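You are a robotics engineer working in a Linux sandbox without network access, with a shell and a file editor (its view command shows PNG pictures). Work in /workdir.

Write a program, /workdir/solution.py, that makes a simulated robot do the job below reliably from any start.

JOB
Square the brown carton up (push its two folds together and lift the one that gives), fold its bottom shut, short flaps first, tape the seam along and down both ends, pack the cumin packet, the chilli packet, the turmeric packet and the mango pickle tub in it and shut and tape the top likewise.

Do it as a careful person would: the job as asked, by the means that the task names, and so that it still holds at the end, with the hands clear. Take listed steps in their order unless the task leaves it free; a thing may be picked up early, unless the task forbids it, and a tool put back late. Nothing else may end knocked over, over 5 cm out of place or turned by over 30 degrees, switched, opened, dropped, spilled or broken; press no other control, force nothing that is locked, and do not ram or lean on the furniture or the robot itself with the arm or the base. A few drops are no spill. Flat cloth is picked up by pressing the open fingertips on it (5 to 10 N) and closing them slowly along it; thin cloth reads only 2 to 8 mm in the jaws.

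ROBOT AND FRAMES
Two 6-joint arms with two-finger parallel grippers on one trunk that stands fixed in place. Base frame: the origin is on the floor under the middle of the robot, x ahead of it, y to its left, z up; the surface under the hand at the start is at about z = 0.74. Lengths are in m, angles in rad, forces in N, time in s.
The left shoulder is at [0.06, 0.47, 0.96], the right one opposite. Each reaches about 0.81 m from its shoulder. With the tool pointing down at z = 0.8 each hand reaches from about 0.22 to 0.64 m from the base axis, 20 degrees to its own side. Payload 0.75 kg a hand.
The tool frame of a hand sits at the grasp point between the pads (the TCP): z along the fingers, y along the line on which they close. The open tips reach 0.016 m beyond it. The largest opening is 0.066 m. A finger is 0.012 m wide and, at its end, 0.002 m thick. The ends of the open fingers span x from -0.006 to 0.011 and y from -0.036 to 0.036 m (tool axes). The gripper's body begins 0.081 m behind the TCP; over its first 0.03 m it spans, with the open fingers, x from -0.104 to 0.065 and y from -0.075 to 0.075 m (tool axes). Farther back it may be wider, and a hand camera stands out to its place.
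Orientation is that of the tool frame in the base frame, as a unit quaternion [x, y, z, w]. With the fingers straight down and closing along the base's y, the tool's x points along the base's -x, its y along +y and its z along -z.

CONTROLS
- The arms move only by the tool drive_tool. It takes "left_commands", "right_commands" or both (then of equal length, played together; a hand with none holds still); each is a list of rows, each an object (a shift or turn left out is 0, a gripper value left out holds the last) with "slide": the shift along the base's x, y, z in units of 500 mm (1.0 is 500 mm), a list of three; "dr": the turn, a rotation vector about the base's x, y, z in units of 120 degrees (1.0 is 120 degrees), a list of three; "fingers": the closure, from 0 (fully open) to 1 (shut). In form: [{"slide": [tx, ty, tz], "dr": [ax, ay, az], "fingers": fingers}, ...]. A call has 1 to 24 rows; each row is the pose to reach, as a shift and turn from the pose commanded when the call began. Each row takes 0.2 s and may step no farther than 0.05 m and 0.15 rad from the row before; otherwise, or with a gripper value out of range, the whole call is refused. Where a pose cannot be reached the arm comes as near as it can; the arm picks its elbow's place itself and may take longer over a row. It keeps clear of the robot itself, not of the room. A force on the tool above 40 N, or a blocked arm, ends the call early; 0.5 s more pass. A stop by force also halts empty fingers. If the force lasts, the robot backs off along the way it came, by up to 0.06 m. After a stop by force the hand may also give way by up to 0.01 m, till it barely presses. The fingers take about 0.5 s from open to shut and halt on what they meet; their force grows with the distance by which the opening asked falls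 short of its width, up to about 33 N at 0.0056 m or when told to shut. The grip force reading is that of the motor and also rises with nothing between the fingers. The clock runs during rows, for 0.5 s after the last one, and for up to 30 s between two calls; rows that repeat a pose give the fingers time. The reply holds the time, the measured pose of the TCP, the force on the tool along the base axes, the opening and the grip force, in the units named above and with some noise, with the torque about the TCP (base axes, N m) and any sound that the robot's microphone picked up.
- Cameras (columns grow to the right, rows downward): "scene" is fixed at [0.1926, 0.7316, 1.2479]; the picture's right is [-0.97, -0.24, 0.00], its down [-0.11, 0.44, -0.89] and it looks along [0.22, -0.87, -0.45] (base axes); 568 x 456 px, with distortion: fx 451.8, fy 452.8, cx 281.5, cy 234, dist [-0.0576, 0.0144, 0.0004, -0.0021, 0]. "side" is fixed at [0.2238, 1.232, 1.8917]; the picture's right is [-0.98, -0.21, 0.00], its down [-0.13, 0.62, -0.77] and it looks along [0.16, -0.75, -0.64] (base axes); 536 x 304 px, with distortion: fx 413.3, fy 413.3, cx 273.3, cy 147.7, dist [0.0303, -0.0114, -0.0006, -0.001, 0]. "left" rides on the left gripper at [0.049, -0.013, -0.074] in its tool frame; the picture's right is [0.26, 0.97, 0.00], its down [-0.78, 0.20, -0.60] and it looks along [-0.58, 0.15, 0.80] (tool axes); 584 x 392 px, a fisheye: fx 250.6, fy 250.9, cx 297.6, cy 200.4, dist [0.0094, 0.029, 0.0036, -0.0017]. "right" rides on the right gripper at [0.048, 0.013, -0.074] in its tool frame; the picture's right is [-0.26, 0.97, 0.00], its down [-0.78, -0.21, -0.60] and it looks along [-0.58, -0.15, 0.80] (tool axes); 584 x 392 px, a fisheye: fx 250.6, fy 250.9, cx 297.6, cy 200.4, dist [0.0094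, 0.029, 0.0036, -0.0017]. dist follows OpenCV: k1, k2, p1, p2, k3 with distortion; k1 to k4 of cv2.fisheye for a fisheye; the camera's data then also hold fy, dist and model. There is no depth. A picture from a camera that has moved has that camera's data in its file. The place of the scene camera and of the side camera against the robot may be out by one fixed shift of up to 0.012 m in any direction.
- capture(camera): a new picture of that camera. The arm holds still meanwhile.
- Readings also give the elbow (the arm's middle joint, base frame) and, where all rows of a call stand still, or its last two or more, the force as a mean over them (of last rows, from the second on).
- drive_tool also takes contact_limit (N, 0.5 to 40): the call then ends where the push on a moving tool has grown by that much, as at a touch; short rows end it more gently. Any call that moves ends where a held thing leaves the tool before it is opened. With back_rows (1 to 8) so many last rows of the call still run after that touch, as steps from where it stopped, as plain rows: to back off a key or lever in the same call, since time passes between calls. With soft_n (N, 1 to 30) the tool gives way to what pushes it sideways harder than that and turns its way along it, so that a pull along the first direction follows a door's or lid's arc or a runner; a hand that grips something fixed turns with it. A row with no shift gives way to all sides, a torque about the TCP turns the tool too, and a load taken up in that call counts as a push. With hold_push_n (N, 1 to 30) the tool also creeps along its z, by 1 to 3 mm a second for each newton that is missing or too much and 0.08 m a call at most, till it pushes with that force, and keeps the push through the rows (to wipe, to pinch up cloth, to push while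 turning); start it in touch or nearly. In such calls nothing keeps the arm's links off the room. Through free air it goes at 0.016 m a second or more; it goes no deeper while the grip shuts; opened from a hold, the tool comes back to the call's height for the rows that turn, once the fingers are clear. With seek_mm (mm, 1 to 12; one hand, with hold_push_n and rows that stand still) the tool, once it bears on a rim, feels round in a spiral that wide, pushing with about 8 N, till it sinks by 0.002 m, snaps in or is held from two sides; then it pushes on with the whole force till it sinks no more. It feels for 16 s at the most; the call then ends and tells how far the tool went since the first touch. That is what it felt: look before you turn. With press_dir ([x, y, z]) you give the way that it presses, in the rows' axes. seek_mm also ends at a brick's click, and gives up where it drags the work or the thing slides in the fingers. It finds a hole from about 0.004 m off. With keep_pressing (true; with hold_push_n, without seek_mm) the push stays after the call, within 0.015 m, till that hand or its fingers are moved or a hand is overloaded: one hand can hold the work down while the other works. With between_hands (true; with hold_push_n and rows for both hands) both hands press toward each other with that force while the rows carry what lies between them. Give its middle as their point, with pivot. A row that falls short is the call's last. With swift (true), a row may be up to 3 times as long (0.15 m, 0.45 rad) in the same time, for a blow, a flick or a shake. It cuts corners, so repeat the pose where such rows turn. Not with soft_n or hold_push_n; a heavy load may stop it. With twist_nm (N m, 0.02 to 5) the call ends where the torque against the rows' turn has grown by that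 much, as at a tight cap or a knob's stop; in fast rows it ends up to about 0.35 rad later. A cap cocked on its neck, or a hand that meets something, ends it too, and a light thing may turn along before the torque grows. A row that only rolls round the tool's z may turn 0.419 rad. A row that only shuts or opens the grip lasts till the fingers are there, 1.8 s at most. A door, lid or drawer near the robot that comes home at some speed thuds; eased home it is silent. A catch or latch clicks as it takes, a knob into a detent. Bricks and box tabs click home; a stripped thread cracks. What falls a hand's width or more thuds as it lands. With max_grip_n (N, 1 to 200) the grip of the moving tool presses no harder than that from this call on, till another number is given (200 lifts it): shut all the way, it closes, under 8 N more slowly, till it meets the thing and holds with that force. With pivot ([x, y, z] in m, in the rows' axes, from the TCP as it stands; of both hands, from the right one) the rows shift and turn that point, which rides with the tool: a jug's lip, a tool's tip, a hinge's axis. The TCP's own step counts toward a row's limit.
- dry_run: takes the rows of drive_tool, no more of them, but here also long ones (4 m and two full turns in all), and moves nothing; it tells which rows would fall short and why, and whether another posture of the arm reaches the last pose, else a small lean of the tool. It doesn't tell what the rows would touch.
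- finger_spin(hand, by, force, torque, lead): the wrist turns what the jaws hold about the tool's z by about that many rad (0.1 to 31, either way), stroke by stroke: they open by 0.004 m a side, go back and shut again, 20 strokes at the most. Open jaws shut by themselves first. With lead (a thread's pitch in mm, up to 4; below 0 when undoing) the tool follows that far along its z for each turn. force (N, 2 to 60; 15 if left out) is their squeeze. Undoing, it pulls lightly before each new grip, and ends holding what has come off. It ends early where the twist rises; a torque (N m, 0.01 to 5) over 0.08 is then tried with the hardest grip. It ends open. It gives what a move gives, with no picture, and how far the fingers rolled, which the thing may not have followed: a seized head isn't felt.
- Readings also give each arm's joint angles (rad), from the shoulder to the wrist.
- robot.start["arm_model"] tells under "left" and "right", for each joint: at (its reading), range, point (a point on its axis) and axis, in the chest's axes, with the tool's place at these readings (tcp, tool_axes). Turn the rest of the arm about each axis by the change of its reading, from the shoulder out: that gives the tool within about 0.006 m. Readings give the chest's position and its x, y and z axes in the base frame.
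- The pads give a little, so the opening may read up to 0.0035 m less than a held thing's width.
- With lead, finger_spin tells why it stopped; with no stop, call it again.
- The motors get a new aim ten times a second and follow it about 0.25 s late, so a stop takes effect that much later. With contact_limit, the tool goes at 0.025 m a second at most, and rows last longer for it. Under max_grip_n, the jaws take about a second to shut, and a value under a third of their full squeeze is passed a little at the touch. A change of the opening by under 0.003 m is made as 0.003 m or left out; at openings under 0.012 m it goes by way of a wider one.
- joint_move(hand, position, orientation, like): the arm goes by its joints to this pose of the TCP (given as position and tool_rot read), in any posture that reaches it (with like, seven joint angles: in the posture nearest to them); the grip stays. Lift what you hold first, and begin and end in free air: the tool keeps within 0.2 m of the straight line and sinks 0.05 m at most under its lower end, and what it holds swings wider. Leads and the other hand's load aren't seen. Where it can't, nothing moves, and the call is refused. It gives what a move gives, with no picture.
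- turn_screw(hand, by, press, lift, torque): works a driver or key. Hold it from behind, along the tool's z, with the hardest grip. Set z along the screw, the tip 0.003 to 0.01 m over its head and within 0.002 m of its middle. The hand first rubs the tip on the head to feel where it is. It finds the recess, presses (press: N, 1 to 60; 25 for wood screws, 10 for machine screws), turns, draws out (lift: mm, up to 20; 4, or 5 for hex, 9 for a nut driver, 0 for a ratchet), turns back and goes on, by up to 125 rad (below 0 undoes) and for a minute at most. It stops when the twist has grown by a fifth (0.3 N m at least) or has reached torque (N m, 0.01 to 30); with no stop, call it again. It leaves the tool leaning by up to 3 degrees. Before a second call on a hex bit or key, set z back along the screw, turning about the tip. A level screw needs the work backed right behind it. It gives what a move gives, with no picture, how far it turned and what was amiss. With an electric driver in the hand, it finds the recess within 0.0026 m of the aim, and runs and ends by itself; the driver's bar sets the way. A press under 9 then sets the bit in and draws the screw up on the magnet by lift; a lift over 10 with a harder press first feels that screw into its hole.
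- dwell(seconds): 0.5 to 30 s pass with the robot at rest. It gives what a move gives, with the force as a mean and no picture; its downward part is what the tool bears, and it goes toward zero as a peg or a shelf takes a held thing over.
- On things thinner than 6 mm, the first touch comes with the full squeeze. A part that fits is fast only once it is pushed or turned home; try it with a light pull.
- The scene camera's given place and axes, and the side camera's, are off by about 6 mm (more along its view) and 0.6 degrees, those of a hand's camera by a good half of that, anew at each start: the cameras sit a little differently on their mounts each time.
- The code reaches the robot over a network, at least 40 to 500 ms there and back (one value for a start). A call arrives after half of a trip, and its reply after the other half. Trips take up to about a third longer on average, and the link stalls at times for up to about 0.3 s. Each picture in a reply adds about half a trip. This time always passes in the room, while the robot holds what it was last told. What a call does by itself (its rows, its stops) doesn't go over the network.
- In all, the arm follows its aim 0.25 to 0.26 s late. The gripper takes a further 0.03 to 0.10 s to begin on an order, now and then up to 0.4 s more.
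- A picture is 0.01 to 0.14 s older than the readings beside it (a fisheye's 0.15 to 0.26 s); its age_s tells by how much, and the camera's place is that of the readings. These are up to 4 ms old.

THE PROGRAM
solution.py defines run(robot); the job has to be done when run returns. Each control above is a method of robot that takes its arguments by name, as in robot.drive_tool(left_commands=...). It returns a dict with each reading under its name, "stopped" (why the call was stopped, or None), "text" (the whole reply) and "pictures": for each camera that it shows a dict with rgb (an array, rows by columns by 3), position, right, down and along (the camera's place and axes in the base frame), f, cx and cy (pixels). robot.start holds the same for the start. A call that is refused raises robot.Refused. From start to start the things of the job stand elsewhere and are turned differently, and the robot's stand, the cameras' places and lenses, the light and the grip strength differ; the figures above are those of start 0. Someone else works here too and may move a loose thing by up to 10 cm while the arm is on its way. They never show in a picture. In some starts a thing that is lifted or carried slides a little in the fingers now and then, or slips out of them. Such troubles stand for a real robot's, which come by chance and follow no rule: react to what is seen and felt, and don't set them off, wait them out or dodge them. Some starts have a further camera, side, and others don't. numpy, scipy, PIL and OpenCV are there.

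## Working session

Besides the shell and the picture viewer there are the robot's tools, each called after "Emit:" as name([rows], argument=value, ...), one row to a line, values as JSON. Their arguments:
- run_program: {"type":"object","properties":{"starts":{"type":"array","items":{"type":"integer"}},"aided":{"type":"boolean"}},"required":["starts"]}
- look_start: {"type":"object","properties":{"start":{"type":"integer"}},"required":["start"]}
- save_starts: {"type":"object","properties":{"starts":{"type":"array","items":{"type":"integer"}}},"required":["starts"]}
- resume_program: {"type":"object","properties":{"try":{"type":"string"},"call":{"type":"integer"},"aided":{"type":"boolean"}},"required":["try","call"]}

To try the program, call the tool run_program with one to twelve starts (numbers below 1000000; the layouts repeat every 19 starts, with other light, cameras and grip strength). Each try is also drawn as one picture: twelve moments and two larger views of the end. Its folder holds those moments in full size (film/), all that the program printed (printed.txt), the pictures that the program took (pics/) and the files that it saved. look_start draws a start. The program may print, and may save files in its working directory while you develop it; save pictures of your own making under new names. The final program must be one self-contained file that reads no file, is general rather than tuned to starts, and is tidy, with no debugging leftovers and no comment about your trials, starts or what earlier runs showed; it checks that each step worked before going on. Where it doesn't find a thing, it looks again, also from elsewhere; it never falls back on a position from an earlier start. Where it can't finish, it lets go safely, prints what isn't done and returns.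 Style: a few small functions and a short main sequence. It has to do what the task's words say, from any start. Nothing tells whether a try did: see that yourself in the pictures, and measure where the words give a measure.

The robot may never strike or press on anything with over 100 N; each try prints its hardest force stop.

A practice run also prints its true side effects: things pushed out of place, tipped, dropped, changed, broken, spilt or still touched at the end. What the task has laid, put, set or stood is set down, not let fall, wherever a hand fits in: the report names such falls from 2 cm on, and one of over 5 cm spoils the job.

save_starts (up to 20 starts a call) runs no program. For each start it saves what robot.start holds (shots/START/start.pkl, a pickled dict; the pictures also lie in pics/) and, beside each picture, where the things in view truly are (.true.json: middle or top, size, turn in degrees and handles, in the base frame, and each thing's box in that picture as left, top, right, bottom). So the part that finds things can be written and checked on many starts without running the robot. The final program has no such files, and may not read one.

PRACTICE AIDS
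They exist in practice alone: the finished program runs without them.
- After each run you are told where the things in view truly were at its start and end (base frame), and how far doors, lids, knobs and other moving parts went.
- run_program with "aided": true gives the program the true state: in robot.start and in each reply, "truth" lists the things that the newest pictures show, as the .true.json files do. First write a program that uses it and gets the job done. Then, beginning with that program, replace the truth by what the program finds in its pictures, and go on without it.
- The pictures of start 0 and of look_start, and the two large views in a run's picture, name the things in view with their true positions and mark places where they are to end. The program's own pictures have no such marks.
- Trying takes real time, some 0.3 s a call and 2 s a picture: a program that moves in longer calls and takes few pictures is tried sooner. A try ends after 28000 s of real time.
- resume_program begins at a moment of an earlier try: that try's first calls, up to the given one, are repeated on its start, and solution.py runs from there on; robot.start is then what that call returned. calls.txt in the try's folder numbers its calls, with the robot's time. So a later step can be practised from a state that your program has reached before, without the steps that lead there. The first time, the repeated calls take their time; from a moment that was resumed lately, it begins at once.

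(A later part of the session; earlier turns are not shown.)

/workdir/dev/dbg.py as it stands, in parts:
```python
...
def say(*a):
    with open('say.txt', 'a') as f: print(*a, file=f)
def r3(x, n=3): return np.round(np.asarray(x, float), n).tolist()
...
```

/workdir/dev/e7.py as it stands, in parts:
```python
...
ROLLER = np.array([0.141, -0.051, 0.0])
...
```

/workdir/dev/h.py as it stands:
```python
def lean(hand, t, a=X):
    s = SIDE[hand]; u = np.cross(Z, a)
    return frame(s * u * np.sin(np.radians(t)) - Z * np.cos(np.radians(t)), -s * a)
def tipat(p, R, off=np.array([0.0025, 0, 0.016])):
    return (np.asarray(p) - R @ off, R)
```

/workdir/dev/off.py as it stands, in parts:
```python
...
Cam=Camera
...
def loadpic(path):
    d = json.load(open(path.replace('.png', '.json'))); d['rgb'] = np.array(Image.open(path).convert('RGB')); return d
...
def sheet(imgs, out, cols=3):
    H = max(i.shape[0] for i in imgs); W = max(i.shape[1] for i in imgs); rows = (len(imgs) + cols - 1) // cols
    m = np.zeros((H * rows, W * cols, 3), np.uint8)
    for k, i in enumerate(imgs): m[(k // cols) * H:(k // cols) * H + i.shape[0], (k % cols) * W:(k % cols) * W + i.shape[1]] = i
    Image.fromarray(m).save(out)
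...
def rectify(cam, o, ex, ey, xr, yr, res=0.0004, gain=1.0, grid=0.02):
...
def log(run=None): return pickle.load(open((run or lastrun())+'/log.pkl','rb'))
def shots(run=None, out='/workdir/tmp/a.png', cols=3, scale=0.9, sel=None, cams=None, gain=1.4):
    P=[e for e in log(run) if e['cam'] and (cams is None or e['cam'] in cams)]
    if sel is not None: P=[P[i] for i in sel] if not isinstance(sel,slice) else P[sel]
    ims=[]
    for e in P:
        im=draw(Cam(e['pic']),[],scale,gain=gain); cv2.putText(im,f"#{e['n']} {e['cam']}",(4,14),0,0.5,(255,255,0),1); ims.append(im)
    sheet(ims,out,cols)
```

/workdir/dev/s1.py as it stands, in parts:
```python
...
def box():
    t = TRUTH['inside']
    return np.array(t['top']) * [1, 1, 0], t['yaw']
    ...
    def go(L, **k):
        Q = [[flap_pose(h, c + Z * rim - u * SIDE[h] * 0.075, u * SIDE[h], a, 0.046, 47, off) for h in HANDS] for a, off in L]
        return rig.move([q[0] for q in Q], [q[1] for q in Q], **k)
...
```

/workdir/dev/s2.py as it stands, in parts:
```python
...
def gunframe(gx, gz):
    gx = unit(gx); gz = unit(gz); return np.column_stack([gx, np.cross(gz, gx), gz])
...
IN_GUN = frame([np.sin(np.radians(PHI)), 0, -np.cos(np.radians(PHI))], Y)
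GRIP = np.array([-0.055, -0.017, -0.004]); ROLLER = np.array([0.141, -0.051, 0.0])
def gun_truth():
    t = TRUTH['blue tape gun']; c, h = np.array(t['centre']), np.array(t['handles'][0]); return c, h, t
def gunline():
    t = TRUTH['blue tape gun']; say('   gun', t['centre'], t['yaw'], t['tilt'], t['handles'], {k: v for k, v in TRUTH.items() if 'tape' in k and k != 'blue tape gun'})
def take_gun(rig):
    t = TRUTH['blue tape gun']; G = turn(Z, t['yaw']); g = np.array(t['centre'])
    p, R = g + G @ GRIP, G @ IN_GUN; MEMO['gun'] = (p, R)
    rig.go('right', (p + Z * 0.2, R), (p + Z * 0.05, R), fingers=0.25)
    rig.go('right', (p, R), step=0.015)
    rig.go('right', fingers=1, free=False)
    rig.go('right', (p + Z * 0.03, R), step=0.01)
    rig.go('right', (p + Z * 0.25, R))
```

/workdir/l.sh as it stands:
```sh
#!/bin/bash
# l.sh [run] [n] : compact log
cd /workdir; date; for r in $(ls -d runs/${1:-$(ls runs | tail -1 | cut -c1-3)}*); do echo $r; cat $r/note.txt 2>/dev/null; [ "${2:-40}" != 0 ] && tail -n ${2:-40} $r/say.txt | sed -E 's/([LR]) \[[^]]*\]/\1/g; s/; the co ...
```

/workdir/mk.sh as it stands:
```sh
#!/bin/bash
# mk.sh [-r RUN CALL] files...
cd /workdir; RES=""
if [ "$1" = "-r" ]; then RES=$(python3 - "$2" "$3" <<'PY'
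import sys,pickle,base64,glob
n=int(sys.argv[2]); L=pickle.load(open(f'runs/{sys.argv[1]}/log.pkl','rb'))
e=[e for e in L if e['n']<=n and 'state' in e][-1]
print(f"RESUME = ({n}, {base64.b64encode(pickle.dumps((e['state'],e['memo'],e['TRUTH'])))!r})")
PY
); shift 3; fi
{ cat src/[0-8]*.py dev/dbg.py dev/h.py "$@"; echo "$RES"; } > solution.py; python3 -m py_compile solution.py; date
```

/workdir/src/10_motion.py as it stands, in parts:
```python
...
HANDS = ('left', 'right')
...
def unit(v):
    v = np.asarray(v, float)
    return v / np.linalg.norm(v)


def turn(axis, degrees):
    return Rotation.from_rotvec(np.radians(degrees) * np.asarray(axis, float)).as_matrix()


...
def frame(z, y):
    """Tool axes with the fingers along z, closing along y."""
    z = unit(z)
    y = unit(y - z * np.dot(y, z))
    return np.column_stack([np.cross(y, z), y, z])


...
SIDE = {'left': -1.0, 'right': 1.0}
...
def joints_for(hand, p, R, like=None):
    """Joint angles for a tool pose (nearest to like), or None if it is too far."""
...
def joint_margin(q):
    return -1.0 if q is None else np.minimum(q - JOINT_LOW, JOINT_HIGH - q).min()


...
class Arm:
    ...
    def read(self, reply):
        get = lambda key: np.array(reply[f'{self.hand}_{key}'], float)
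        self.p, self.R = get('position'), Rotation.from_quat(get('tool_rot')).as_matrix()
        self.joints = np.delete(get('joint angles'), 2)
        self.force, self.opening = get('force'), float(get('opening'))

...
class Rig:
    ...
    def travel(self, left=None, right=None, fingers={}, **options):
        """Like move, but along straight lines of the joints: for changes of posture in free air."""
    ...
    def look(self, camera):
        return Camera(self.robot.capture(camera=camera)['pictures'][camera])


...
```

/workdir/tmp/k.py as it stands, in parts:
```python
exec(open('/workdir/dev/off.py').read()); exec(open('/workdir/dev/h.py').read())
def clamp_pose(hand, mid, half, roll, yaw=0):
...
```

View /workdir/tmp/a.png

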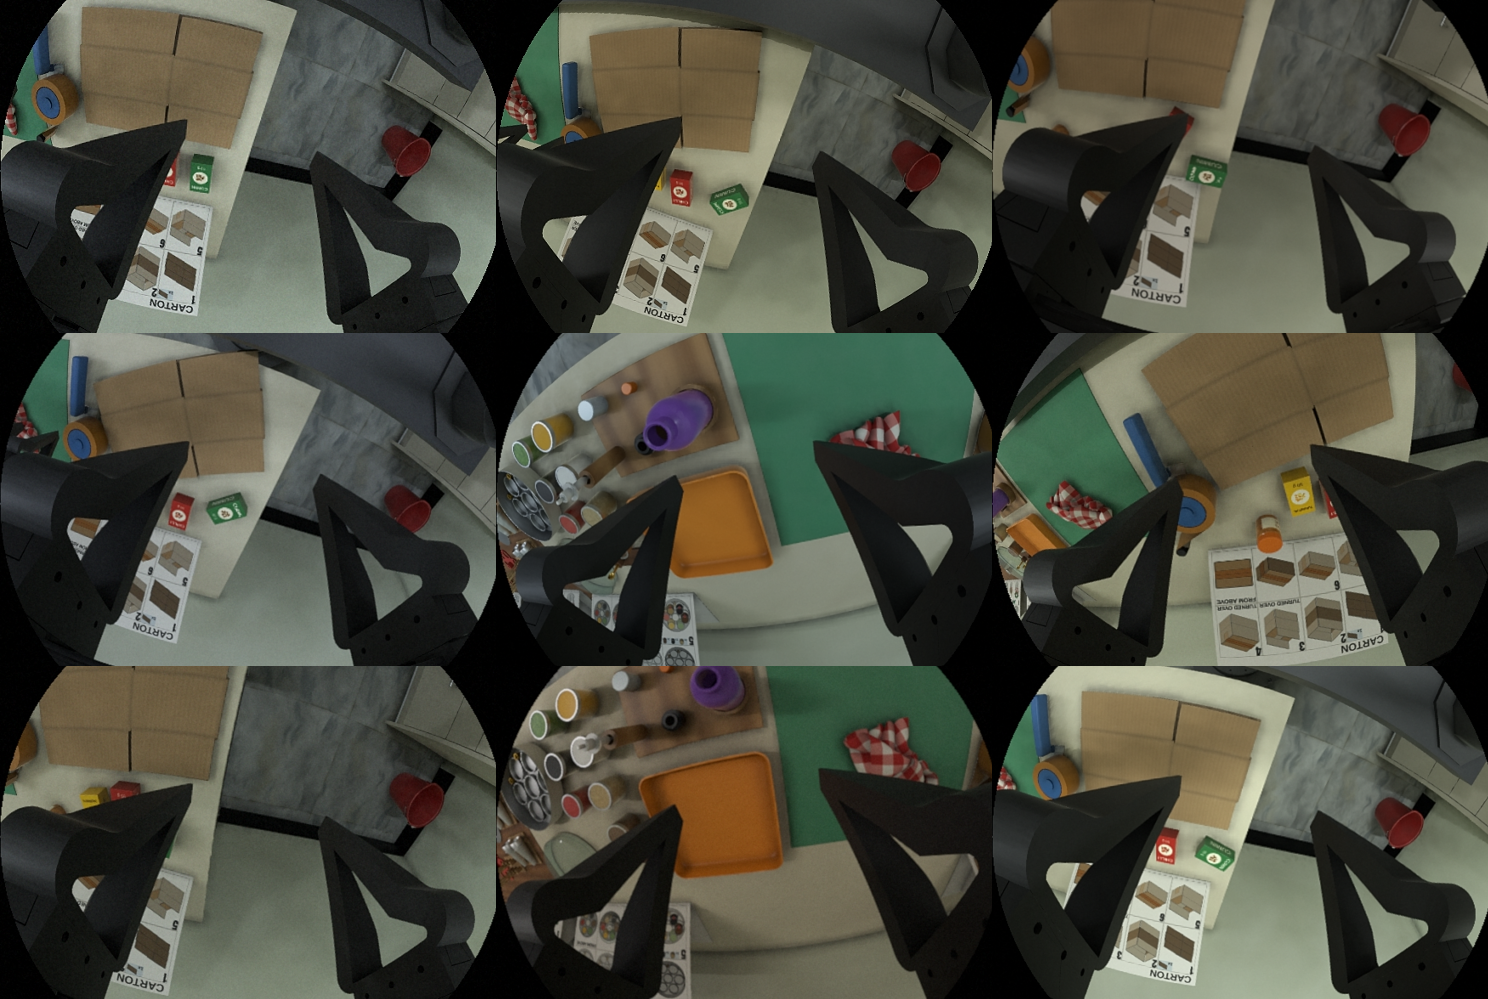

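```bash
cd /workdir; python3 - <<'E'
s=open('dev/s2.py').read()
s=s.replace("(p + Z * 0.05, R), fingers=0.25)","(p + Z * 0.05, R), fingers=0)").replace("GRIP = np.array([-0.055,","GRIP = np.array([-0.062,")
s+='''
def gun_in_hand(rig):
    """roller and gun axes in the tool frame, from the truth"""
    a = rig.arm['right']; c, h, t = gun_truth()
    d = unit(c - h); gy = unit(a.R[:, 1] - d * (d @ a.R[:, 1])); gz = np.cross(d, gy)
    G = turn(gz, -np.degrees(np.arctan2(0.017, 0.094))) @ np.column_stack([d, gy, gz])
    return a.R.T @ (c + G @ ROLLER - a.p), a.R.T @ G
def roller(rig):
    a = rig.arm['right']; o, G = gun_in_hand(rig); return a.p + a.R @ o, a.R @ G
'''
open('dev/s2.py','w').write(s)
E
cat > dev/e14.py <<'E'
def trial(rig):
    l = rig.arm['left']
    rig.go('left', (l.p + Z * 0.06, None), free=False)
    rig.go('left', (l.p + [0.012, 0.017, 0], None), free=False)
    rig.go('left', (l.p - Z * 0.055, None, -Z * 8), free=False, step=0.012)
    take_gun(rig); gunline()
    c, yaw = box()
    IN = frame([np.sin(np.radians(35)), 0, -np.cos(np.radians(35))], Y); V = gunframe(-Z, -Y)
    rig.travel(None, [(c + [0.155, 0, 0.88] + V @ (GRIP - ROLLER), V @ IN)]); gunline()
    for _ in range(2):
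        o, G = gun_in_hand(rig); say(r3(o), r3(G, 2)); R = V @ G.T
        rig.go('right', (c + [0.14, 0, 0.865] - R @ o, R)); say(r3(roller(rig)[0]), r3(roller(rig)[1], 2))
    rig.look('scene'); rig.look('right')
E
./mk.sh -r 029_start4 83 dev/h2.py dev/s1.py dev/s2.py dev/e14.py; rm tmp/a.png
```

```text
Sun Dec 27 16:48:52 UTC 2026
```

Emit:
resume_program(try="029_start4", call=83, aided=true)

```text
start 4: the program ran to its end; ended at 173 s after 9 calls; force stops 0; side effects: parcel back bottom is still touched; parcel front bottom is still touched; parcel gun is still touched; picture: runs/030_start4/film.png
truly, at the start (base frame, m): brown carton middle [0.324, 0.039, 0.742], turned -80.0 degrees; cumin packet middle [0.566, 0.149, 0.758], turned -139.0 degrees; brown carton inside top [0.28, 0.032, 0.818], turned -80.0 degrees; chilli packet middle [0.566, 0.027, 0.758], turned -84.0 degrees; turmeric packet middle [0.535, -0.048, 0.758], turned -87.0 degrees; mango pickle tub middle [0.61, -0.126, 0.774], turned 177.0 degrees; brown carton back wall middle [0.349, -0.108, 0.751], turned to 178.0 degrees (shut 90.0, open 0.0); brown carton back bottom flap middle [0.261, -0.123, 0.751], turned to 0.0 degrees (shut 90.0, open 0.0); brown carton back top flap middle [0.437, -0.093, 0.751], turned to 0.0 degrees (shut 90.0, open 0.0); brown carton front bottom flap middle [0.236, 0.024, 0.742], turned to 0.0 degrees (shut 90.0, open 0.0); brown carton left wall middle [0.319, 0.069, 0.748], turned to 2.0 degrees (shut 90.0, open 0.0); brown carton left bottom flap middle [0.235, 0.055, 0.748], turned to 0.0 degrees (shut 90.0, open 0.0); brown carton front top flap middle [0.411, 0.054, 0.742], turned to 0.0 degrees (shut 90.0, open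 0.0); blue tape gun middle [0.453, -0.262, 0.769], turned -3.0 degrees; brown carton left top flap middle [0.402, 0.083, 0.748], turned to 0.0 degrees (shut 90.0, open 0.0)
truly, at the end (base frame, m): brown carton middle [0.325, -0.13, 0.866], turned 0.0 degrees; cumin packet middle [0.566, 0.149, 0.758], turned -139.0 degrees; brown carton inside top [0.324, -0.053, 0.911], turned 0.0 degrees; chilli packet middle [0.566, 0.027, 0.758], turned -84.0 degrees; turmeric packet middle [0.535, -0.048, 0.758], turned -87.0 degrees; mango pickle tub middle [0.61, -0.126, 0.774], turned 177.0 degrees; brown carton left bottom flap middle [0.259, -0.055, 0.913], turned to 90.0 degrees (shut 90.0, open 0.0); brown carton left wall middle [0.22, -0.053, 0.866], turned to 87.4 degrees (shut 90.0, open 0.0); brown carton front bottom flap middle [0.324, -0.092, 0.921], turned to 83.9 degrees (shut 90.0, open 0.0); brown carton back bottom flap middle [0.33, -0.014, 0.917], turned to 90.3 degrees (shut 90.0, open 0.0); blue tape gun middle [0.532, -0.017, 1.003], turned 85.0 degrees; brown carton back wall middle [0.33, 0.024, 0.866], turned to 92.6 degrees (shut 90.0, open 0.0); brown carton right bottom flap middle [0.396, -0.051, 0.913], turned to 90.0 degrees (shut 90.0, open 0.0); brown carton left top flap middle [0.221, -0.053, 0.781], turned to 0.0 degrees (shut 90.0, open 0.0); brown carton front top flap middle [0.325, -0.126, 0.778], turned to 5.7 degrees (shut 90.0, open 0.0); brown carton back top flap middle [0.33, 0.026, 0.778], turned to -3.5 degrees (shut 90.0, open 0.0)
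truly, parts that move: brown carton back wall turns from 90 (shut) to 0 (open) degrees: 178 at the start, 92.5 to 178 on the way, 92.6 at the end; brown carton back bottom flap turns from 90 (shut) to 0 (open) degrees: 0 at the start, -1.2 to 90.3 on the way, 90.3 at the end; brown carton back top flap turns from 90 (shut) to 0 (open) degrees: 0 at the start, -3.5 to 3.8 on the way, -3.5 at the end; brown carton front bottom flap turns from 90 (shut) to 0 (open) degrees: 0 at the start, 0 to 90.3 on the way, 83.9 at the end; brown carton left wall turns from 90 (shut) to 0 (open) degrees: 2 at the start, 2 to 87.5 on the way, 87.4 at the end; brown carton left bottom flap turns from 90 (shut) to 0 (open) degrees: 0 at the start, 0 to 90 on the way, 90 at the end; brown carton front top flap turns from 90 (shut) to 0 (open) degrees: 0 at the start, 0 to 5.8 on the way, 5.7 at the end; brown carton left top flap turns from 90 (shut) to 0 (open) degrees: 0 at the start, 0 to 0 on the way, 0 at the end
ommand(*pose) for pose in path] for hand, path in paths.items()}
                    ~~~~~~~~~~~~~~~~~~~~~~^^^^^^^
  File "solution.py", line 149, in command
    raise Failed(f'the {self.hand} hand cannot reach {np.round(p, 3)}')
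<run_path>.Failed: the right hand cannot reach [ 0.504 -0.049  1.098]
```

```bash
cd /workdir; ./l.sh; python3 -c "exec(open('dev/off.py').read()); shots(scale=1.2,cols=2)"
```

```text
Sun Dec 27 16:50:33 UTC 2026
runs/030_start4
#84 154s L e[-2,-3,-9] 1d F[-3,15,-4] o66 C [0.324, -0.124, 0.866] 0 90 bbf=50.9 fbf=52.1 lbf=88.7 lw=87.4 rbf=88.7 
#85 155s L e[1,-2,-11] 1d F[3,-16,2] o66 C [0.324, -0.124, 0.866] 0 90 bbf=50.9 fbf=52.1 lbf=88.7 lw=87.4 rbf=88.7 
#86 157s L e[1,-8,17] 3d F[-0,-12,34] o66 C [0.324, -0.13, 0.866] 0 90 bbf=90.3 btf=-3.5 fbf=84.1 ftf=5.7 lbf=90.0 lw=87.4 rbf=90.0 
#87 162s R e[-2,1,-1] 0d F[1,1,4] o66 C [0.324, -0.13, 0.866] 0 90 bbf=90.3 btf=-3.5 fbf=84.0 ftf=5.8 lbf=90.0 lw=87.4 rbf=90.0 
#88 164s R e[0,-0,1] 0d F[-2,-0,4] o66 C [0.324, -0.13, 0.866] 0 90 bbf=90.3 btf=-3.5 fbf=84.0 ftf=5.8 lbf=90.0 lw=87.4 rbf=90.0 
#89 165s R e[2,-1,1] 0d F[1,3,4] o22 C [0.324, -0.13, 0.866] 0 90 bbf=90.3 btf=-3.5 fbf=84.0 ftf=5.8 lbf=90.0 lw=87.4 rbf=90.0 
#90 166s R e[-1,-4,-3] 1d F[1,1,-10] o22 C [0.324, -0.13, 0.866] 0 90 bbf=90.3 btf=-3.5 fbf=84.0 ftf=5.8 lbf=90.0 lw=87.4 rbf=90.0 
#91 168s R e[0,1,-2] 0d F[1,0,-10] o22 C [0.324, -0.13, 0.866] 0 90 bbf=90.3 btf=-3.5 fbf=84.0 ftf=5.8 lbf=90.0 lw=87.4 rbf=90.0 
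   gun [0.461, -0.251, 0.98] -2.0 32 [[0.38, -0.266, 1.029]] {}
#92 173s R e[1,3,-3] 2d F[-19,-10,-10] o22 C [0.325, -0.13, 0.866] 0 90 bbf=90.3 btf=-3.5 fbf=83.9 ftf=5.7 lbf=90.0 lw=87.4 rbf=90.0 
   gun [0.532, -0.017, 1.003] 85.0 114 [[0.511, -0.054, 1.088]] {}
[-0.119, -0.027, 0.191] [[-0.51, 0.02, -0.86], [0.04, 1.0, 0.0], [0.86, -0.04, -0.51]]
Traceback (most recent call last):
  File "solution.py", line 356, in run
    try: trial(rig)
         ~~~~~^^^^^
  File "solution.py", line 605, in trial
    rig.go('right', (c + [0.14, 0, 0.865] - R @ o, R)); say(r3(roller(rig)[0]), r3(roller(rig)[1], 2))
    ~~~~~~^^^^^^^^^^^^^^^^^^^^^^^^^^^^^^^^^^^^^^^^^^^^
  File "solution.py", line 243, in go
    return self.move(**{hand: way or [(None, None)]}, fingers={} if fingers is None else {hand: fingers}, **options)
           ~~~~~~~~~^^^^^^^^^^^^^^^^^^^^^^^^^^^^^^^^^^^^^^^^^^^^^^^^^^^^^^^^^^^^^^^^^^^^^^^^^^^^^^^^^^^^^^^^^^^^^^^^
  File "solution.py", line 227, in move
    return self.follow(paths, fingers, **options)
           ~~~~~~~~~~~^^^^^^^^^^^^^^^^^^^^^^^^^^^
  File "solution.py", line 330, in _logged
    out = _follow(s, paths, fingers, free, **options)
  File "solution.py", line 203, in follow
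    poses = {hand: [self.arm[hand].command(*pose) for pose in path] for hand, path in paths.items()}
                    ~~~~~~~~~~~~~~~~~~~~~~^^^^^^^
  File "solution.py", line 149, in command
    raise Failed(f'the {self.hand} hand cannot reach {np.round(p, 3)}')
<run_path>.Failed: the right hand cannot reach [ 0.504 -0.049  1.098]
Traceback (most recent call last):
  File "<string>", line 1, in <module>
    exec(open('dev/off.py').read()); shots(scale=1.2,cols=2)
                                     ~~~~~^^^^^^^^^^^^^^^^^^
  File "<string>", line 58, in shots
  File "<string>", line 17, in sheet
ValueError: max() iterable argument is empty
```

```bash
cd /workdir; python3 - <<'E'
exec(open('/workdir/dev/off.py').read())
ims=[]
for s,c in [(18,'left'),(1,'left')]:
    cam=Cam(loadpic(f'shots/{s}/pics/000_{c}.png'))
    T={t['name']:t for t in json.load(open(f'shots/{s}/pics/000_{c}.true.json'))['things']}
    t=T['brown carton']; Q=turn(Z,t['yaw']+90); o=np.array(t['centre'])*[1,1,0]+Z*0.749
    ims.append(rectify(cam,o,Q@Y,Q@X,(-0.29,0.13),(-0.15,0.15),0.0006,1.3,0))
    f=cam.rgb.astype(np.float32)+6; b=np.log(f[...,0]/f[...,2])
    cam.rgb=np.repeat(np.clip(b*200,0,255)[...,None],3,2).astype(np.uint8)
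    ims.append(rectify(cam,o,Q@Y,Q@X,(-0.29,0.13),(-0.15,0.15),0.0006,1.3,0.02))
sheet(ims,'tmp/a.png',2)
E
```

```text
Traceback (most recent call last):
  File "<stdin>", line 6, in <module>
KeyError: 'brown carton'
```

View /workdir/tmp/a.png

```text
The path /workdir/tmp/a.png does not exist. Please provide a valid path.
```

```bash
cd /workdir; cat >> dev/off.py <<'E'
def truth(s):
    T = {}
    for f in glob.glob(f'/workdir/shots/{s}/pics/*.true.json'): T.update({t['name'].replace('brown carton ', ''): t for t in json.load(open(f))['things']})
    return T
E
python3 - <<'E'
exec(open('/workdir/dev/off.py').read())
ims=[]
for s,c in [(18,'left'),(1,'left')]:
    cam=Cam(loadpic(f'shots/{s}/pics/000_{c}.png'))
    T=truth(s)
    t=T['brown carton']; Q=turn(Z,t['yaw']+90); o=np.array(t['centre'])*[1,1,0]+Z*0.749
    ims.append(rectify(cam,o,Q@Y,Q@X,(-0.29,0.13),(-0.15,0.15),0.0006,1.3,0))
    f=cam.rgb.astype(np.float32)+6; b=np.log(f[...,0]/f[...,2])
    cam.rgb=np.repeat(np.clip(b*200,0,255)[...,None],3,2).astype(np.uint8)
    ims.append(rectify(cam,o,Q@Y,Q@X,(-0.29,0.13),(-0.15,0.15),0.0006,1.3,0.02))
sheet(ims,'tmp/a.png',2)
E
```

```text
Traceback (most recent call last):
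  File "<stdin>", line 6, in <module>
KeyError: 'brown carton'
```

View /workdir/tmp/a.png

```text
The path /workdir/tmp/a.png does not exist. Please provide a valid path.
```

```bash
cd /workdir; python3 - <<'E'
exec(open('/workdir/dev/off.py').read())
print([s for s in range(19) if 'brown carton' not in truth(s)], list(truth(18)))
E
```

```text
[6, 18] ['cumin packet', 'inside', 'chilli packet', 'turmeric packet', 'mango pickle tub', 'back bottom flap', 'back wall', 'right bottom flap', 'right wall', 'back top flap', 'left bottom flap', 'front bottom flap', 'left wall', 'blue tape gun', 'front top flap', 'left top flap']
```

```bash
cd /workdir; cat >> dev/off.py <<'E'
def flat_truth(T):
    t = T['inside']; w = T['back wall']; l = T['left wall']
    d = np.array(T['left top flap']['centre'] if 'left top flap' in T else T['back top flap']['centre']) - (T['left bottom flap']['centre'] if 'left top flap' in T else T['back bottom flap']['centre'])
    yaw = t['yaw'] + 90
    return np.array(t['top']) * [1, 1, 0] + turn(Z, yaw) @ X * 0.0447, yaw
E
python3 - <<'E'
exec(open('/workdir/dev/off.py').read())
ims=[]
for s,c in [(18,'left'),(1,'left')]:
    cam=Cam(loadpic(f'shots/{s}/pics/000_{c}.png'))
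    o,yaw=flat_truth(truth(s)); Q=turn(Z,yaw); o=o+Z*0.749
    ims.append(rectify(cam,o,Q@Y,Q@X,(-0.29,0.13),(-0.15,0.15),0.0006,1.3,0))
    f=cam.rgb.astype(np.float32)+6; b=np.log(f[...,0]/f[...,2])
    cam.rgb=np.repeat(np.clip(b*200,0,255)[...,None],3,2).astype(np.uint8)
    ims.append(rectify(cam,o,Q@Y,Q@X,(-0.29,0.13),(-0.15,0.15),0.0006,1.3,0.02))
sheet(ims,'tmp/a.png',2)
E
```

```text
(no output)
```

View /workdir/tmp/a.png

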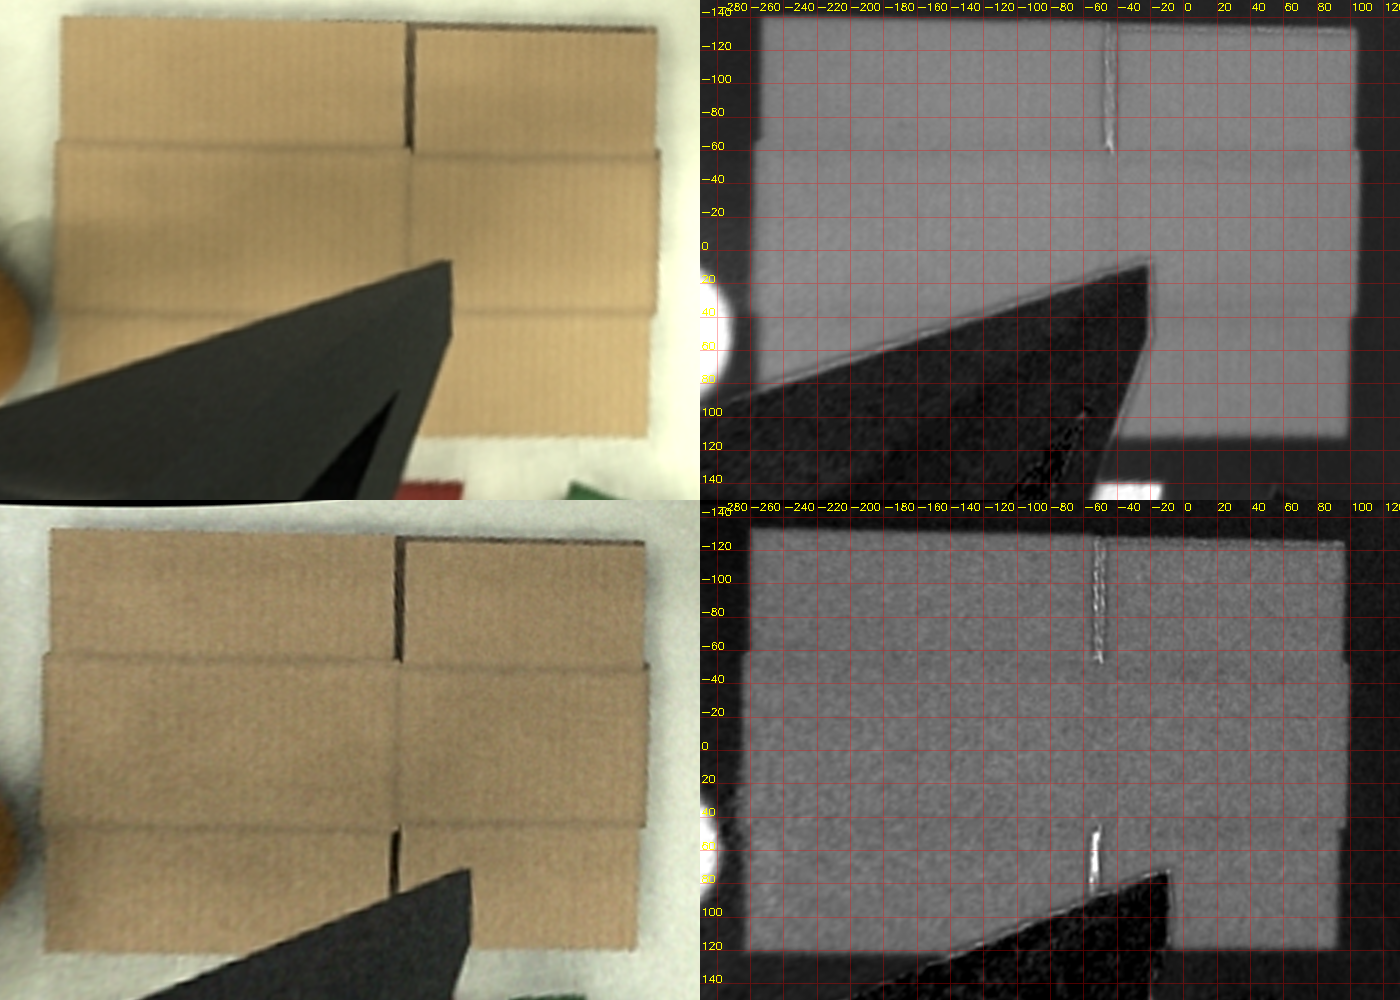

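```bash
cd /workdir; cat > dev/e15.py <<'E'
def trial(rig):
    QUIET[0] = True
    rng = np.random.default_rng(1); t = TRUTH['inside']
    c = np.array(t['top']) * [1, 1, 0] + turn(Z, t['yaw'] + 90) @ [0.045, -0.075, 0.75]
    park = lambda h: [([0.30, -SIDE[h] * 0.42, 1.0], frame(-Z, Y))]
    for h in HANDS:
        rig.travel(**{o: park(o) for o in HANDS if o != h}, fingers={o: 0 for o in HANDS})
        n = 0
        while n < 16:
            az, el, d = np.radians(-SIDE[h] * rng.uniform(20, 200)), np.radians(rng.uniform(35, 88)), rng.uniform(0.27, 0.36)
            v = np.array([np.cos(el) * np.cos(az), np.cos(el) * np.sin(az), np.sin(el)])
            R = frame(-v, turn(Z, rng.uniform(-120, 120)) @ Y) @ turn(Y, 22)
            p = c + v * d - R @ [0.049, 0, -0.074]
            q = joints_for(h, p, R, rig.arm[h].q)
            if joint_margin(q) < 0.3 or p[2] < 0.88 or p[0] < 0.2 or abs(q[3]) > 2 or q[2] > 2.6 or (p - 0.2 * R[:, 2])[2] < 1.0 or abs(q[4]) < 0.15: continue
            if rig.travel(**{h: [(p, R)]}): say('stop', rig.reply['text'][-400:]); continue
            rig.look(h); n += 1
E
./mk.sh dev/e15.py
```

```text
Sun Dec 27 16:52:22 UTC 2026
```

Emit:
run_program(starts=[4,1,7], aided=true)

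```text
start 4: the program ran to its end; ended at 131 s after 69 calls; force stops 0; side effects: none; picture: runs/031_start4/film.png
truly, at the start (base frame, m): brown carton middle [0.324, 0.039, 0.742], turned -80.0 degrees; cumin packet middle [0.566, 0.149, 0.758], turned -139.0 degrees; brown carton inside top [0.28, 0.032, 0.818], turned -80.0 degrees; chilli packet middle [0.566, 0.027, 0.758], turned -84.0 degrees; turmeric packet middle [0.535, -0.048, 0.758], turned -87.0 degrees; mango pickle tub middle [0.61, -0.126, 0.774], turned 177.0 degrees; brown carton back wall middle [0.349, -0.108, 0.751], turned to 178.0 degrees (shut 90.0, open 0.0); brown carton back bottom flap middle [0.261, -0.123, 0.751], turned to 0.0 degrees (shut 90.0, open 0.0); brown carton back top flap middle [0.437, -0.093, 0.751], turned to 0.0 degrees (shut 90.0, open 0.0); brown carton front bottom flap middle [0.236, 0.024, 0.742], turned to 0.0 degrees (shut 90.0, open 0.0); brown carton left wall middle [0.319, 0.069, 0.748], turned to 2.0 degrees (shut 90.0, open 0.0); brown carton left bottom flap middle [0.235, 0.055, 0.748], turned to 0.0 degrees (shut 90.0, open 0.0); brown carton front top flap middle [0.411, 0.054, 0.742], turned to 0.0 degrees (shut 90.0, open 0.0); blue tape gun middle [0.453, -0.262, 0.769], turned -3.0 degrees; brown carton left top flap middle [0.402, 0.083, 0.748], turned to 0.0 degrees (shut 90.0, open 0.0)
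truly, at the end (base frame, m): brown carton middle [0.324, 0.039, 0.742], turned -80.0 degrees; cumin packet middle [0.566, 0.149, 0.758], turned -139.0 degrees; brown carton inside top [0.28, 0.032, 0.818], turned -80.0 degrees; chilli packet middle [0.566, 0.027, 0.758], turned -84.0 degrees; turmeric packet middle [0.535, -0.048, 0.758], turned -87.0 degrees; mango pickle tub middle [0.61, -0.126, 0.774], turned 177.0 degrees; brown carton back wall middle [0.349, -0.108, 0.751], turned to 178.0 degrees (shut 90.0, open 0.0); brown carton back bottom flap middle [0.261, -0.123, 0.751], turned to 0.0 degrees (shut 90.0, open 0.0); brown carton back top flap middle [0.437, -0.093, 0.751], turned to 0.0 degrees (shut 90.0, open 0.0); brown carton left wall middle [0.319, 0.069, 0.748], turned to 2.0 degrees (shut 90.0, open 0.0); brown carton front bottom flap middle [0.236, 0.024, 0.742], turned to 0.0 degrees (shut 90.0, open 0.0); brown carton left bottom flap middle [0.235, 0.055, 0.748], turned to 0.0 degrees (shut 90.0, open 0.0); brown carton front top flap middle [0.411, 0.054, 0.742], turned to 0.0 degrees (shut 90.0, open 0.0); brown carton left top flap middle [0.402, 0.083, 0.748], turned to 0.0 degrees (shut 90.0, open 0.0); blue tape gun middle [0.453, -0.262, 0.769], turned -3.0 degrees
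truly, parts that move: brown carton back wall turns from 90 (shut) to 0 (open) degrees: 178 at the start, 178 to 178 on the way, 178 at the end; brown carton back bottom flap turns from 90 (shut) to 0 (open) degrees: 0 at the start, 0 to 0 on the way, 0 at the end; brown carton back top flap turns from 90 (shut) to 0 (open) degrees: 0 at the start, 0 to 0 on the way, 0 at the end; brown carton front bottom flap turns from 90 (shut) to 0 (open) degrees: 0 at the start, 0 to 0 on the way, 0 at the end; brown carton left wall turns from 90 (shut) to 0 (open) degrees: 2 at the start, 2 to 2 on the way, 2 at the end; brown carton left bottom flap turns from 90 (shut) to 0 (open) degrees: 0 at the start, 0 to 0 on the way, 0 at the end; brown carton front top flap turns from 90 (shut) to 0 (open) degrees: 0 at the start, 0 to 0 on the way, 0 at the end; brown carton left top flap turns from 90 (shut) to 0 (open) degrees: 0 at the start, 0 to 0 on the way, 0 at the end

start 1: the program ran to its end; ended at 167 s after 72 calls; force stops 0; side effects: none; picture: runs/031_start1/film.png
truly, at the start (base frame, m): brown carton middle [0.385, 0.07, 0.742], turned -90.0 degrees; cumin packet middle [0.585, 0.12, 0.758], turned -87.0 degrees; brown carton inside top [0.34, 0.07, 0.818], turned -90.0 degrees; chilli packet middle [0.585, 0.037, 0.758], turned -89.0 degrees; turmeric packet middle [0.585, -0.047, 0.758], turned -93.0 degrees; mango pickle tub middle [0.578, -0.144, 0.774], turned -76.0 degrees; brown carton back bottom flap middle [0.296, -0.08, 0.751], turned to 0.0 degrees (shut 90.0, open 0.0); brown carton back wall middle [0.385, -0.08, 0.751], turned to 178.0 degrees (shut 90.0, open 0.0); brown carton right bottom flap middle [0.3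, -0.11, 0.744], turned to -0.0 degrees (shut 90.0, open 0.0); brown carton right wall middle [0.385, -0.11, 0.744], turned to 2.0 degrees (shut 90.0, open 0.0); brown carton back top flap middle [0.474, -0.08, 0.751], turned to 0.0 degrees (shut 90.0, open 0.0); blue tape gun middle [0.419, -0.267, 0.769], turned 0.0 degrees; brown carton front bottom flap middle [0.296, 0.07, 0.742], turned to 0.0 degrees (shut 90.0, open 0.0); brown carton left bottom flap middle [0.3, 0.1, 0.748], turned to 0.0 degrees (shut 90.0, open 0.0); brown carton left wall middle [0.385, 0.1, 0.748], turned to 2.0 degrees (shut 90.0, open 0.0); brown carton front top flap middle [0.474, 0.07, 0.742], turned to 0.0 degrees (shut 90.0, open 0.0)
truly, at the end (base frame, m): brown carton middle [0.385, 0.07, 0.742], turned -90.0 degrees; cumin packet middle [0.585, 0.12, 0.758], turned -87.0 degrees; brown carton inside top [0.34, 0.07, 0.818], turned -90.0 degrees; chilli packet middle [0.585, 0.037, 0.758], turned -89.0 degrees; turmeric packet middle [0.585, -0.047, 0.758], turned -93.0 degrees; mango pickle tub middle [0.578, -0.144, 0.774], turned -76.0 degrees; brown carton back wall middle [0.385, -0.08, 0.751], turned to 178.0 degrees (shut 90.0, open 0.0); brown carton right wall middle [0.385, -0.11, 0.744], turned to 2.0 degrees (shut 90.0, open 0.0); brown carton back top flap middle [0.474, -0.08, 0.751], turned to 0.0 degrees (shut 90.0, open 0.0); brown carton back bottom flap middle [0.296, -0.08, 0.751], turned to 0.0 degrees (shut 90.0, open 0.0); brown carton right bottom flap middle [0.3, -0.11, 0.744], turned to -0.0 degrees (shut 90.0, open 0.0); brown carton left wall middle [0.385, 0.1, 0.748], turned to 2.0 degrees (shut 90.0, open 0.0); brown carton front top flap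 middle [0.474, 0.07, 0.742], turned to 0.0 degrees (shut 90.0, open 0.0); brown carton front bottom flap middle [0.296, 0.07, 0.742], turned to 0.0 degrees (shut 90.0, open 0.0); brown carton left top flap middle [0.47, 0.1, 0.748], turned to 0.0 degrees (shut 90.0, open 0.0); brown carton left bottom flap middle [0.3, 0.1, 0.748], turned to 0.0 degrees (shut 90.0, open 0.0)
truly, parts that move: brown carton back bottom flap turns from 90 (shut) to 0 (open) degrees: 0 at the start, 0 to 0 on the way, 0 at the end; brown carton back wall turns from 90 (shut) to 0 (open) degrees: 178 at the start, 178 to 178 on the way, 178 at the end; brown carton right bottom flap turns from 90 (shut) to 0 (open) degrees: -0 at the start, -0 to -0 on the way, -0 at the end; brown carton right wall turns from 90 (shut) to 0 (open) degrees: 2 at the start, 2 to 2 on the way, 2 at the end; brown carton back top flap turns from 90 (shut) to 0 (open) degrees: 0 at the start, 0 to 0 on the way, 0 at the end; brown carton front bottom flap turns from 90 (shut) to 0 (open) degrees: 0 at the start, 0 to 0 on the way, 0 at the end; brown carton left bottom flap turns from 90 (shut) to 0 (open) degrees: 0 at the start, 0 to 0 on the way, 0 at the end; brown carton left wall turns from 90 (shut) to 0 (open) degrees: 2 at the start, 2 to 2 on the way, 2 at the end

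start 7: the program ran to its end; ended at 143 s after 72 calls; force stops 0; side effects: none; picture: runs/031_start7/film.png
truly, at the start (base frame, m): brown carton middle [0.385, 0.17, 0.742], turned -90.0 degrees; cumin packet middle [0.66, 0.272, 0.758], turned 174.0 degrees; brown carton inside top [0.34, 0.17, 0.818], turned -90.0 degrees; chilli packet middle [0.571, 0.189, 0.758], turned -115.0 degrees; turmeric packet middle [0.636, 0.065, 0.758], turned 107.0 degrees; mango pickle tub middle [0.633, -0.111, 0.774], turned 52.0 degrees; mister bottle middle [0.34, -0.688, 0.81], turned -90.0 degrees; mister pump middle [0.36, -0.835, 0.817], turned -90.0 degrees; mister board middle [0.325, -0.75, 0.786], turned -90.0 degrees; brown carton left wall middle [0.385, 0.2, 0.748], turned to 2.0 degrees (shut 90.0, open 0.0); brown carton left top flap middle [0.47, 0.2, 0.748], turned to 0.0 degrees (shut 90.0, open 0.0); brown carton left bottom flap middle [0.3, 0.2, 0.748], turned to 0.0 degrees (shut 90.0, open 0.0); orange tray middle [0.535, -0.75, 0.757], turned -90.0 degrees; brown carton front top flap middle [0.474, 0.17, 0.742], turned to 0.0 degrees (shut 90.0, open 0.0); brown carton front bottom flap middle [0.296, 0.17, 0.742], turned to 0.0 degrees (shut 90.0, open 0.0); duster middle [0.483, -0.434, 0.76], its own corners [[0.441, -0.471, 0.744], [0.397, -0.413, 0.756], [0.572, -0.41, 0.744], [0.546, -0.47, 0.745]], 24% lying open
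truly, at the end (base frame, m): brown carton middle [0.385, 0.17, 0.742], turned -90.0 degrees; cumin packet middle [0.66, 0.272, 0.758], turned 174.0 degrees; brown carton inside top [0.34, 0.17, 0.818], turned -90.0 degrees; chilli packet middle [0.571, 0.189, 0.758], turned -115.0 degrees; turmeric packet middle [0.636, 0.065, 0.758], turned 107.0 degrees; mango pickle tub middle [0.633, -0.111, 0.774], turned 52.0 degrees; brown carton back wall middle [0.385, 0.02, 0.751], turned to 178.0 degrees (shut 90.0, open 0.0); brown carton back top flap middle [0.474, 0.02, 0.751], turned to 0.0 degrees (shut 90.0, open 0.0); brown carton back bottom flap middle [0.296, 0.02, 0.751], turned to 0.0 degrees (shut 90.0, open 0.0); brown carton front top flap middle [0.474, 0.17, 0.742], turned to 0.0 degrees (shut 90.0, open 0.0); brown carton left wall middle [0.385, 0.2, 0.748], turned to 2.0 degrees (shut 90.0, open 0.0); brown carton front bottom flap middle [0.296, 0.17, 0.742], turned to 0.0 degrees (shut 90.0, open 0.0); blue tape gun middle [0.419, -0.167, 0.769], turned 0.0 degrees; brown carton left top flap middle [0.47, 0.2, 0.748], turned to 0.0 degrees (shut 90.0, open 0.0); brown carton left bottom flap middle [0.3, 0.2, 0.748], turned to 0.0 degrees (shut 90.0, open 0.0); carton leaflet middle [0.799, 0.055, 0.873], turned -90.0 degrees
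truly, parts that move: brown carton left wall turns from 90 (shut) to 0 (open) degrees: 2 at the start, 2 to 2 on the way, 2 at the end; brown carton left top flap turns from 90 (shut) to 0 (open) degrees: 0 at the start, 0 to 0 on the way, 0 at the end; brown carton left bottom flap turns from 90 (shut) to 0 (open) degrees: 0 at the start, 0 to 0 on the way, 0 at the end; brown carton front top flap turns from 90 (shut) to 0 (open) degrees: 0 at the start, 0 to 0 on the way, 0 at the end; brown carton front bottom flap turns from 90 (shut) to 0 (open) degrees: 0 at the start, 0 to 0 on the way, 0 at the end; brown carton back wall turns from 90 (shut) to 0 (open) degrees: 178 at the start, 178 to 178 on the way, 178 at the end; brown carton back top flap turns from 90 (shut) to 0 (open) degrees: 0 at the start, 0 to 0 on the way, 0 at the end; brown carton back bottom flap turns from 90 (shut) to 0 (open) degrees: 0 at the start, 0 to 0 on the way, 0 at the end
```

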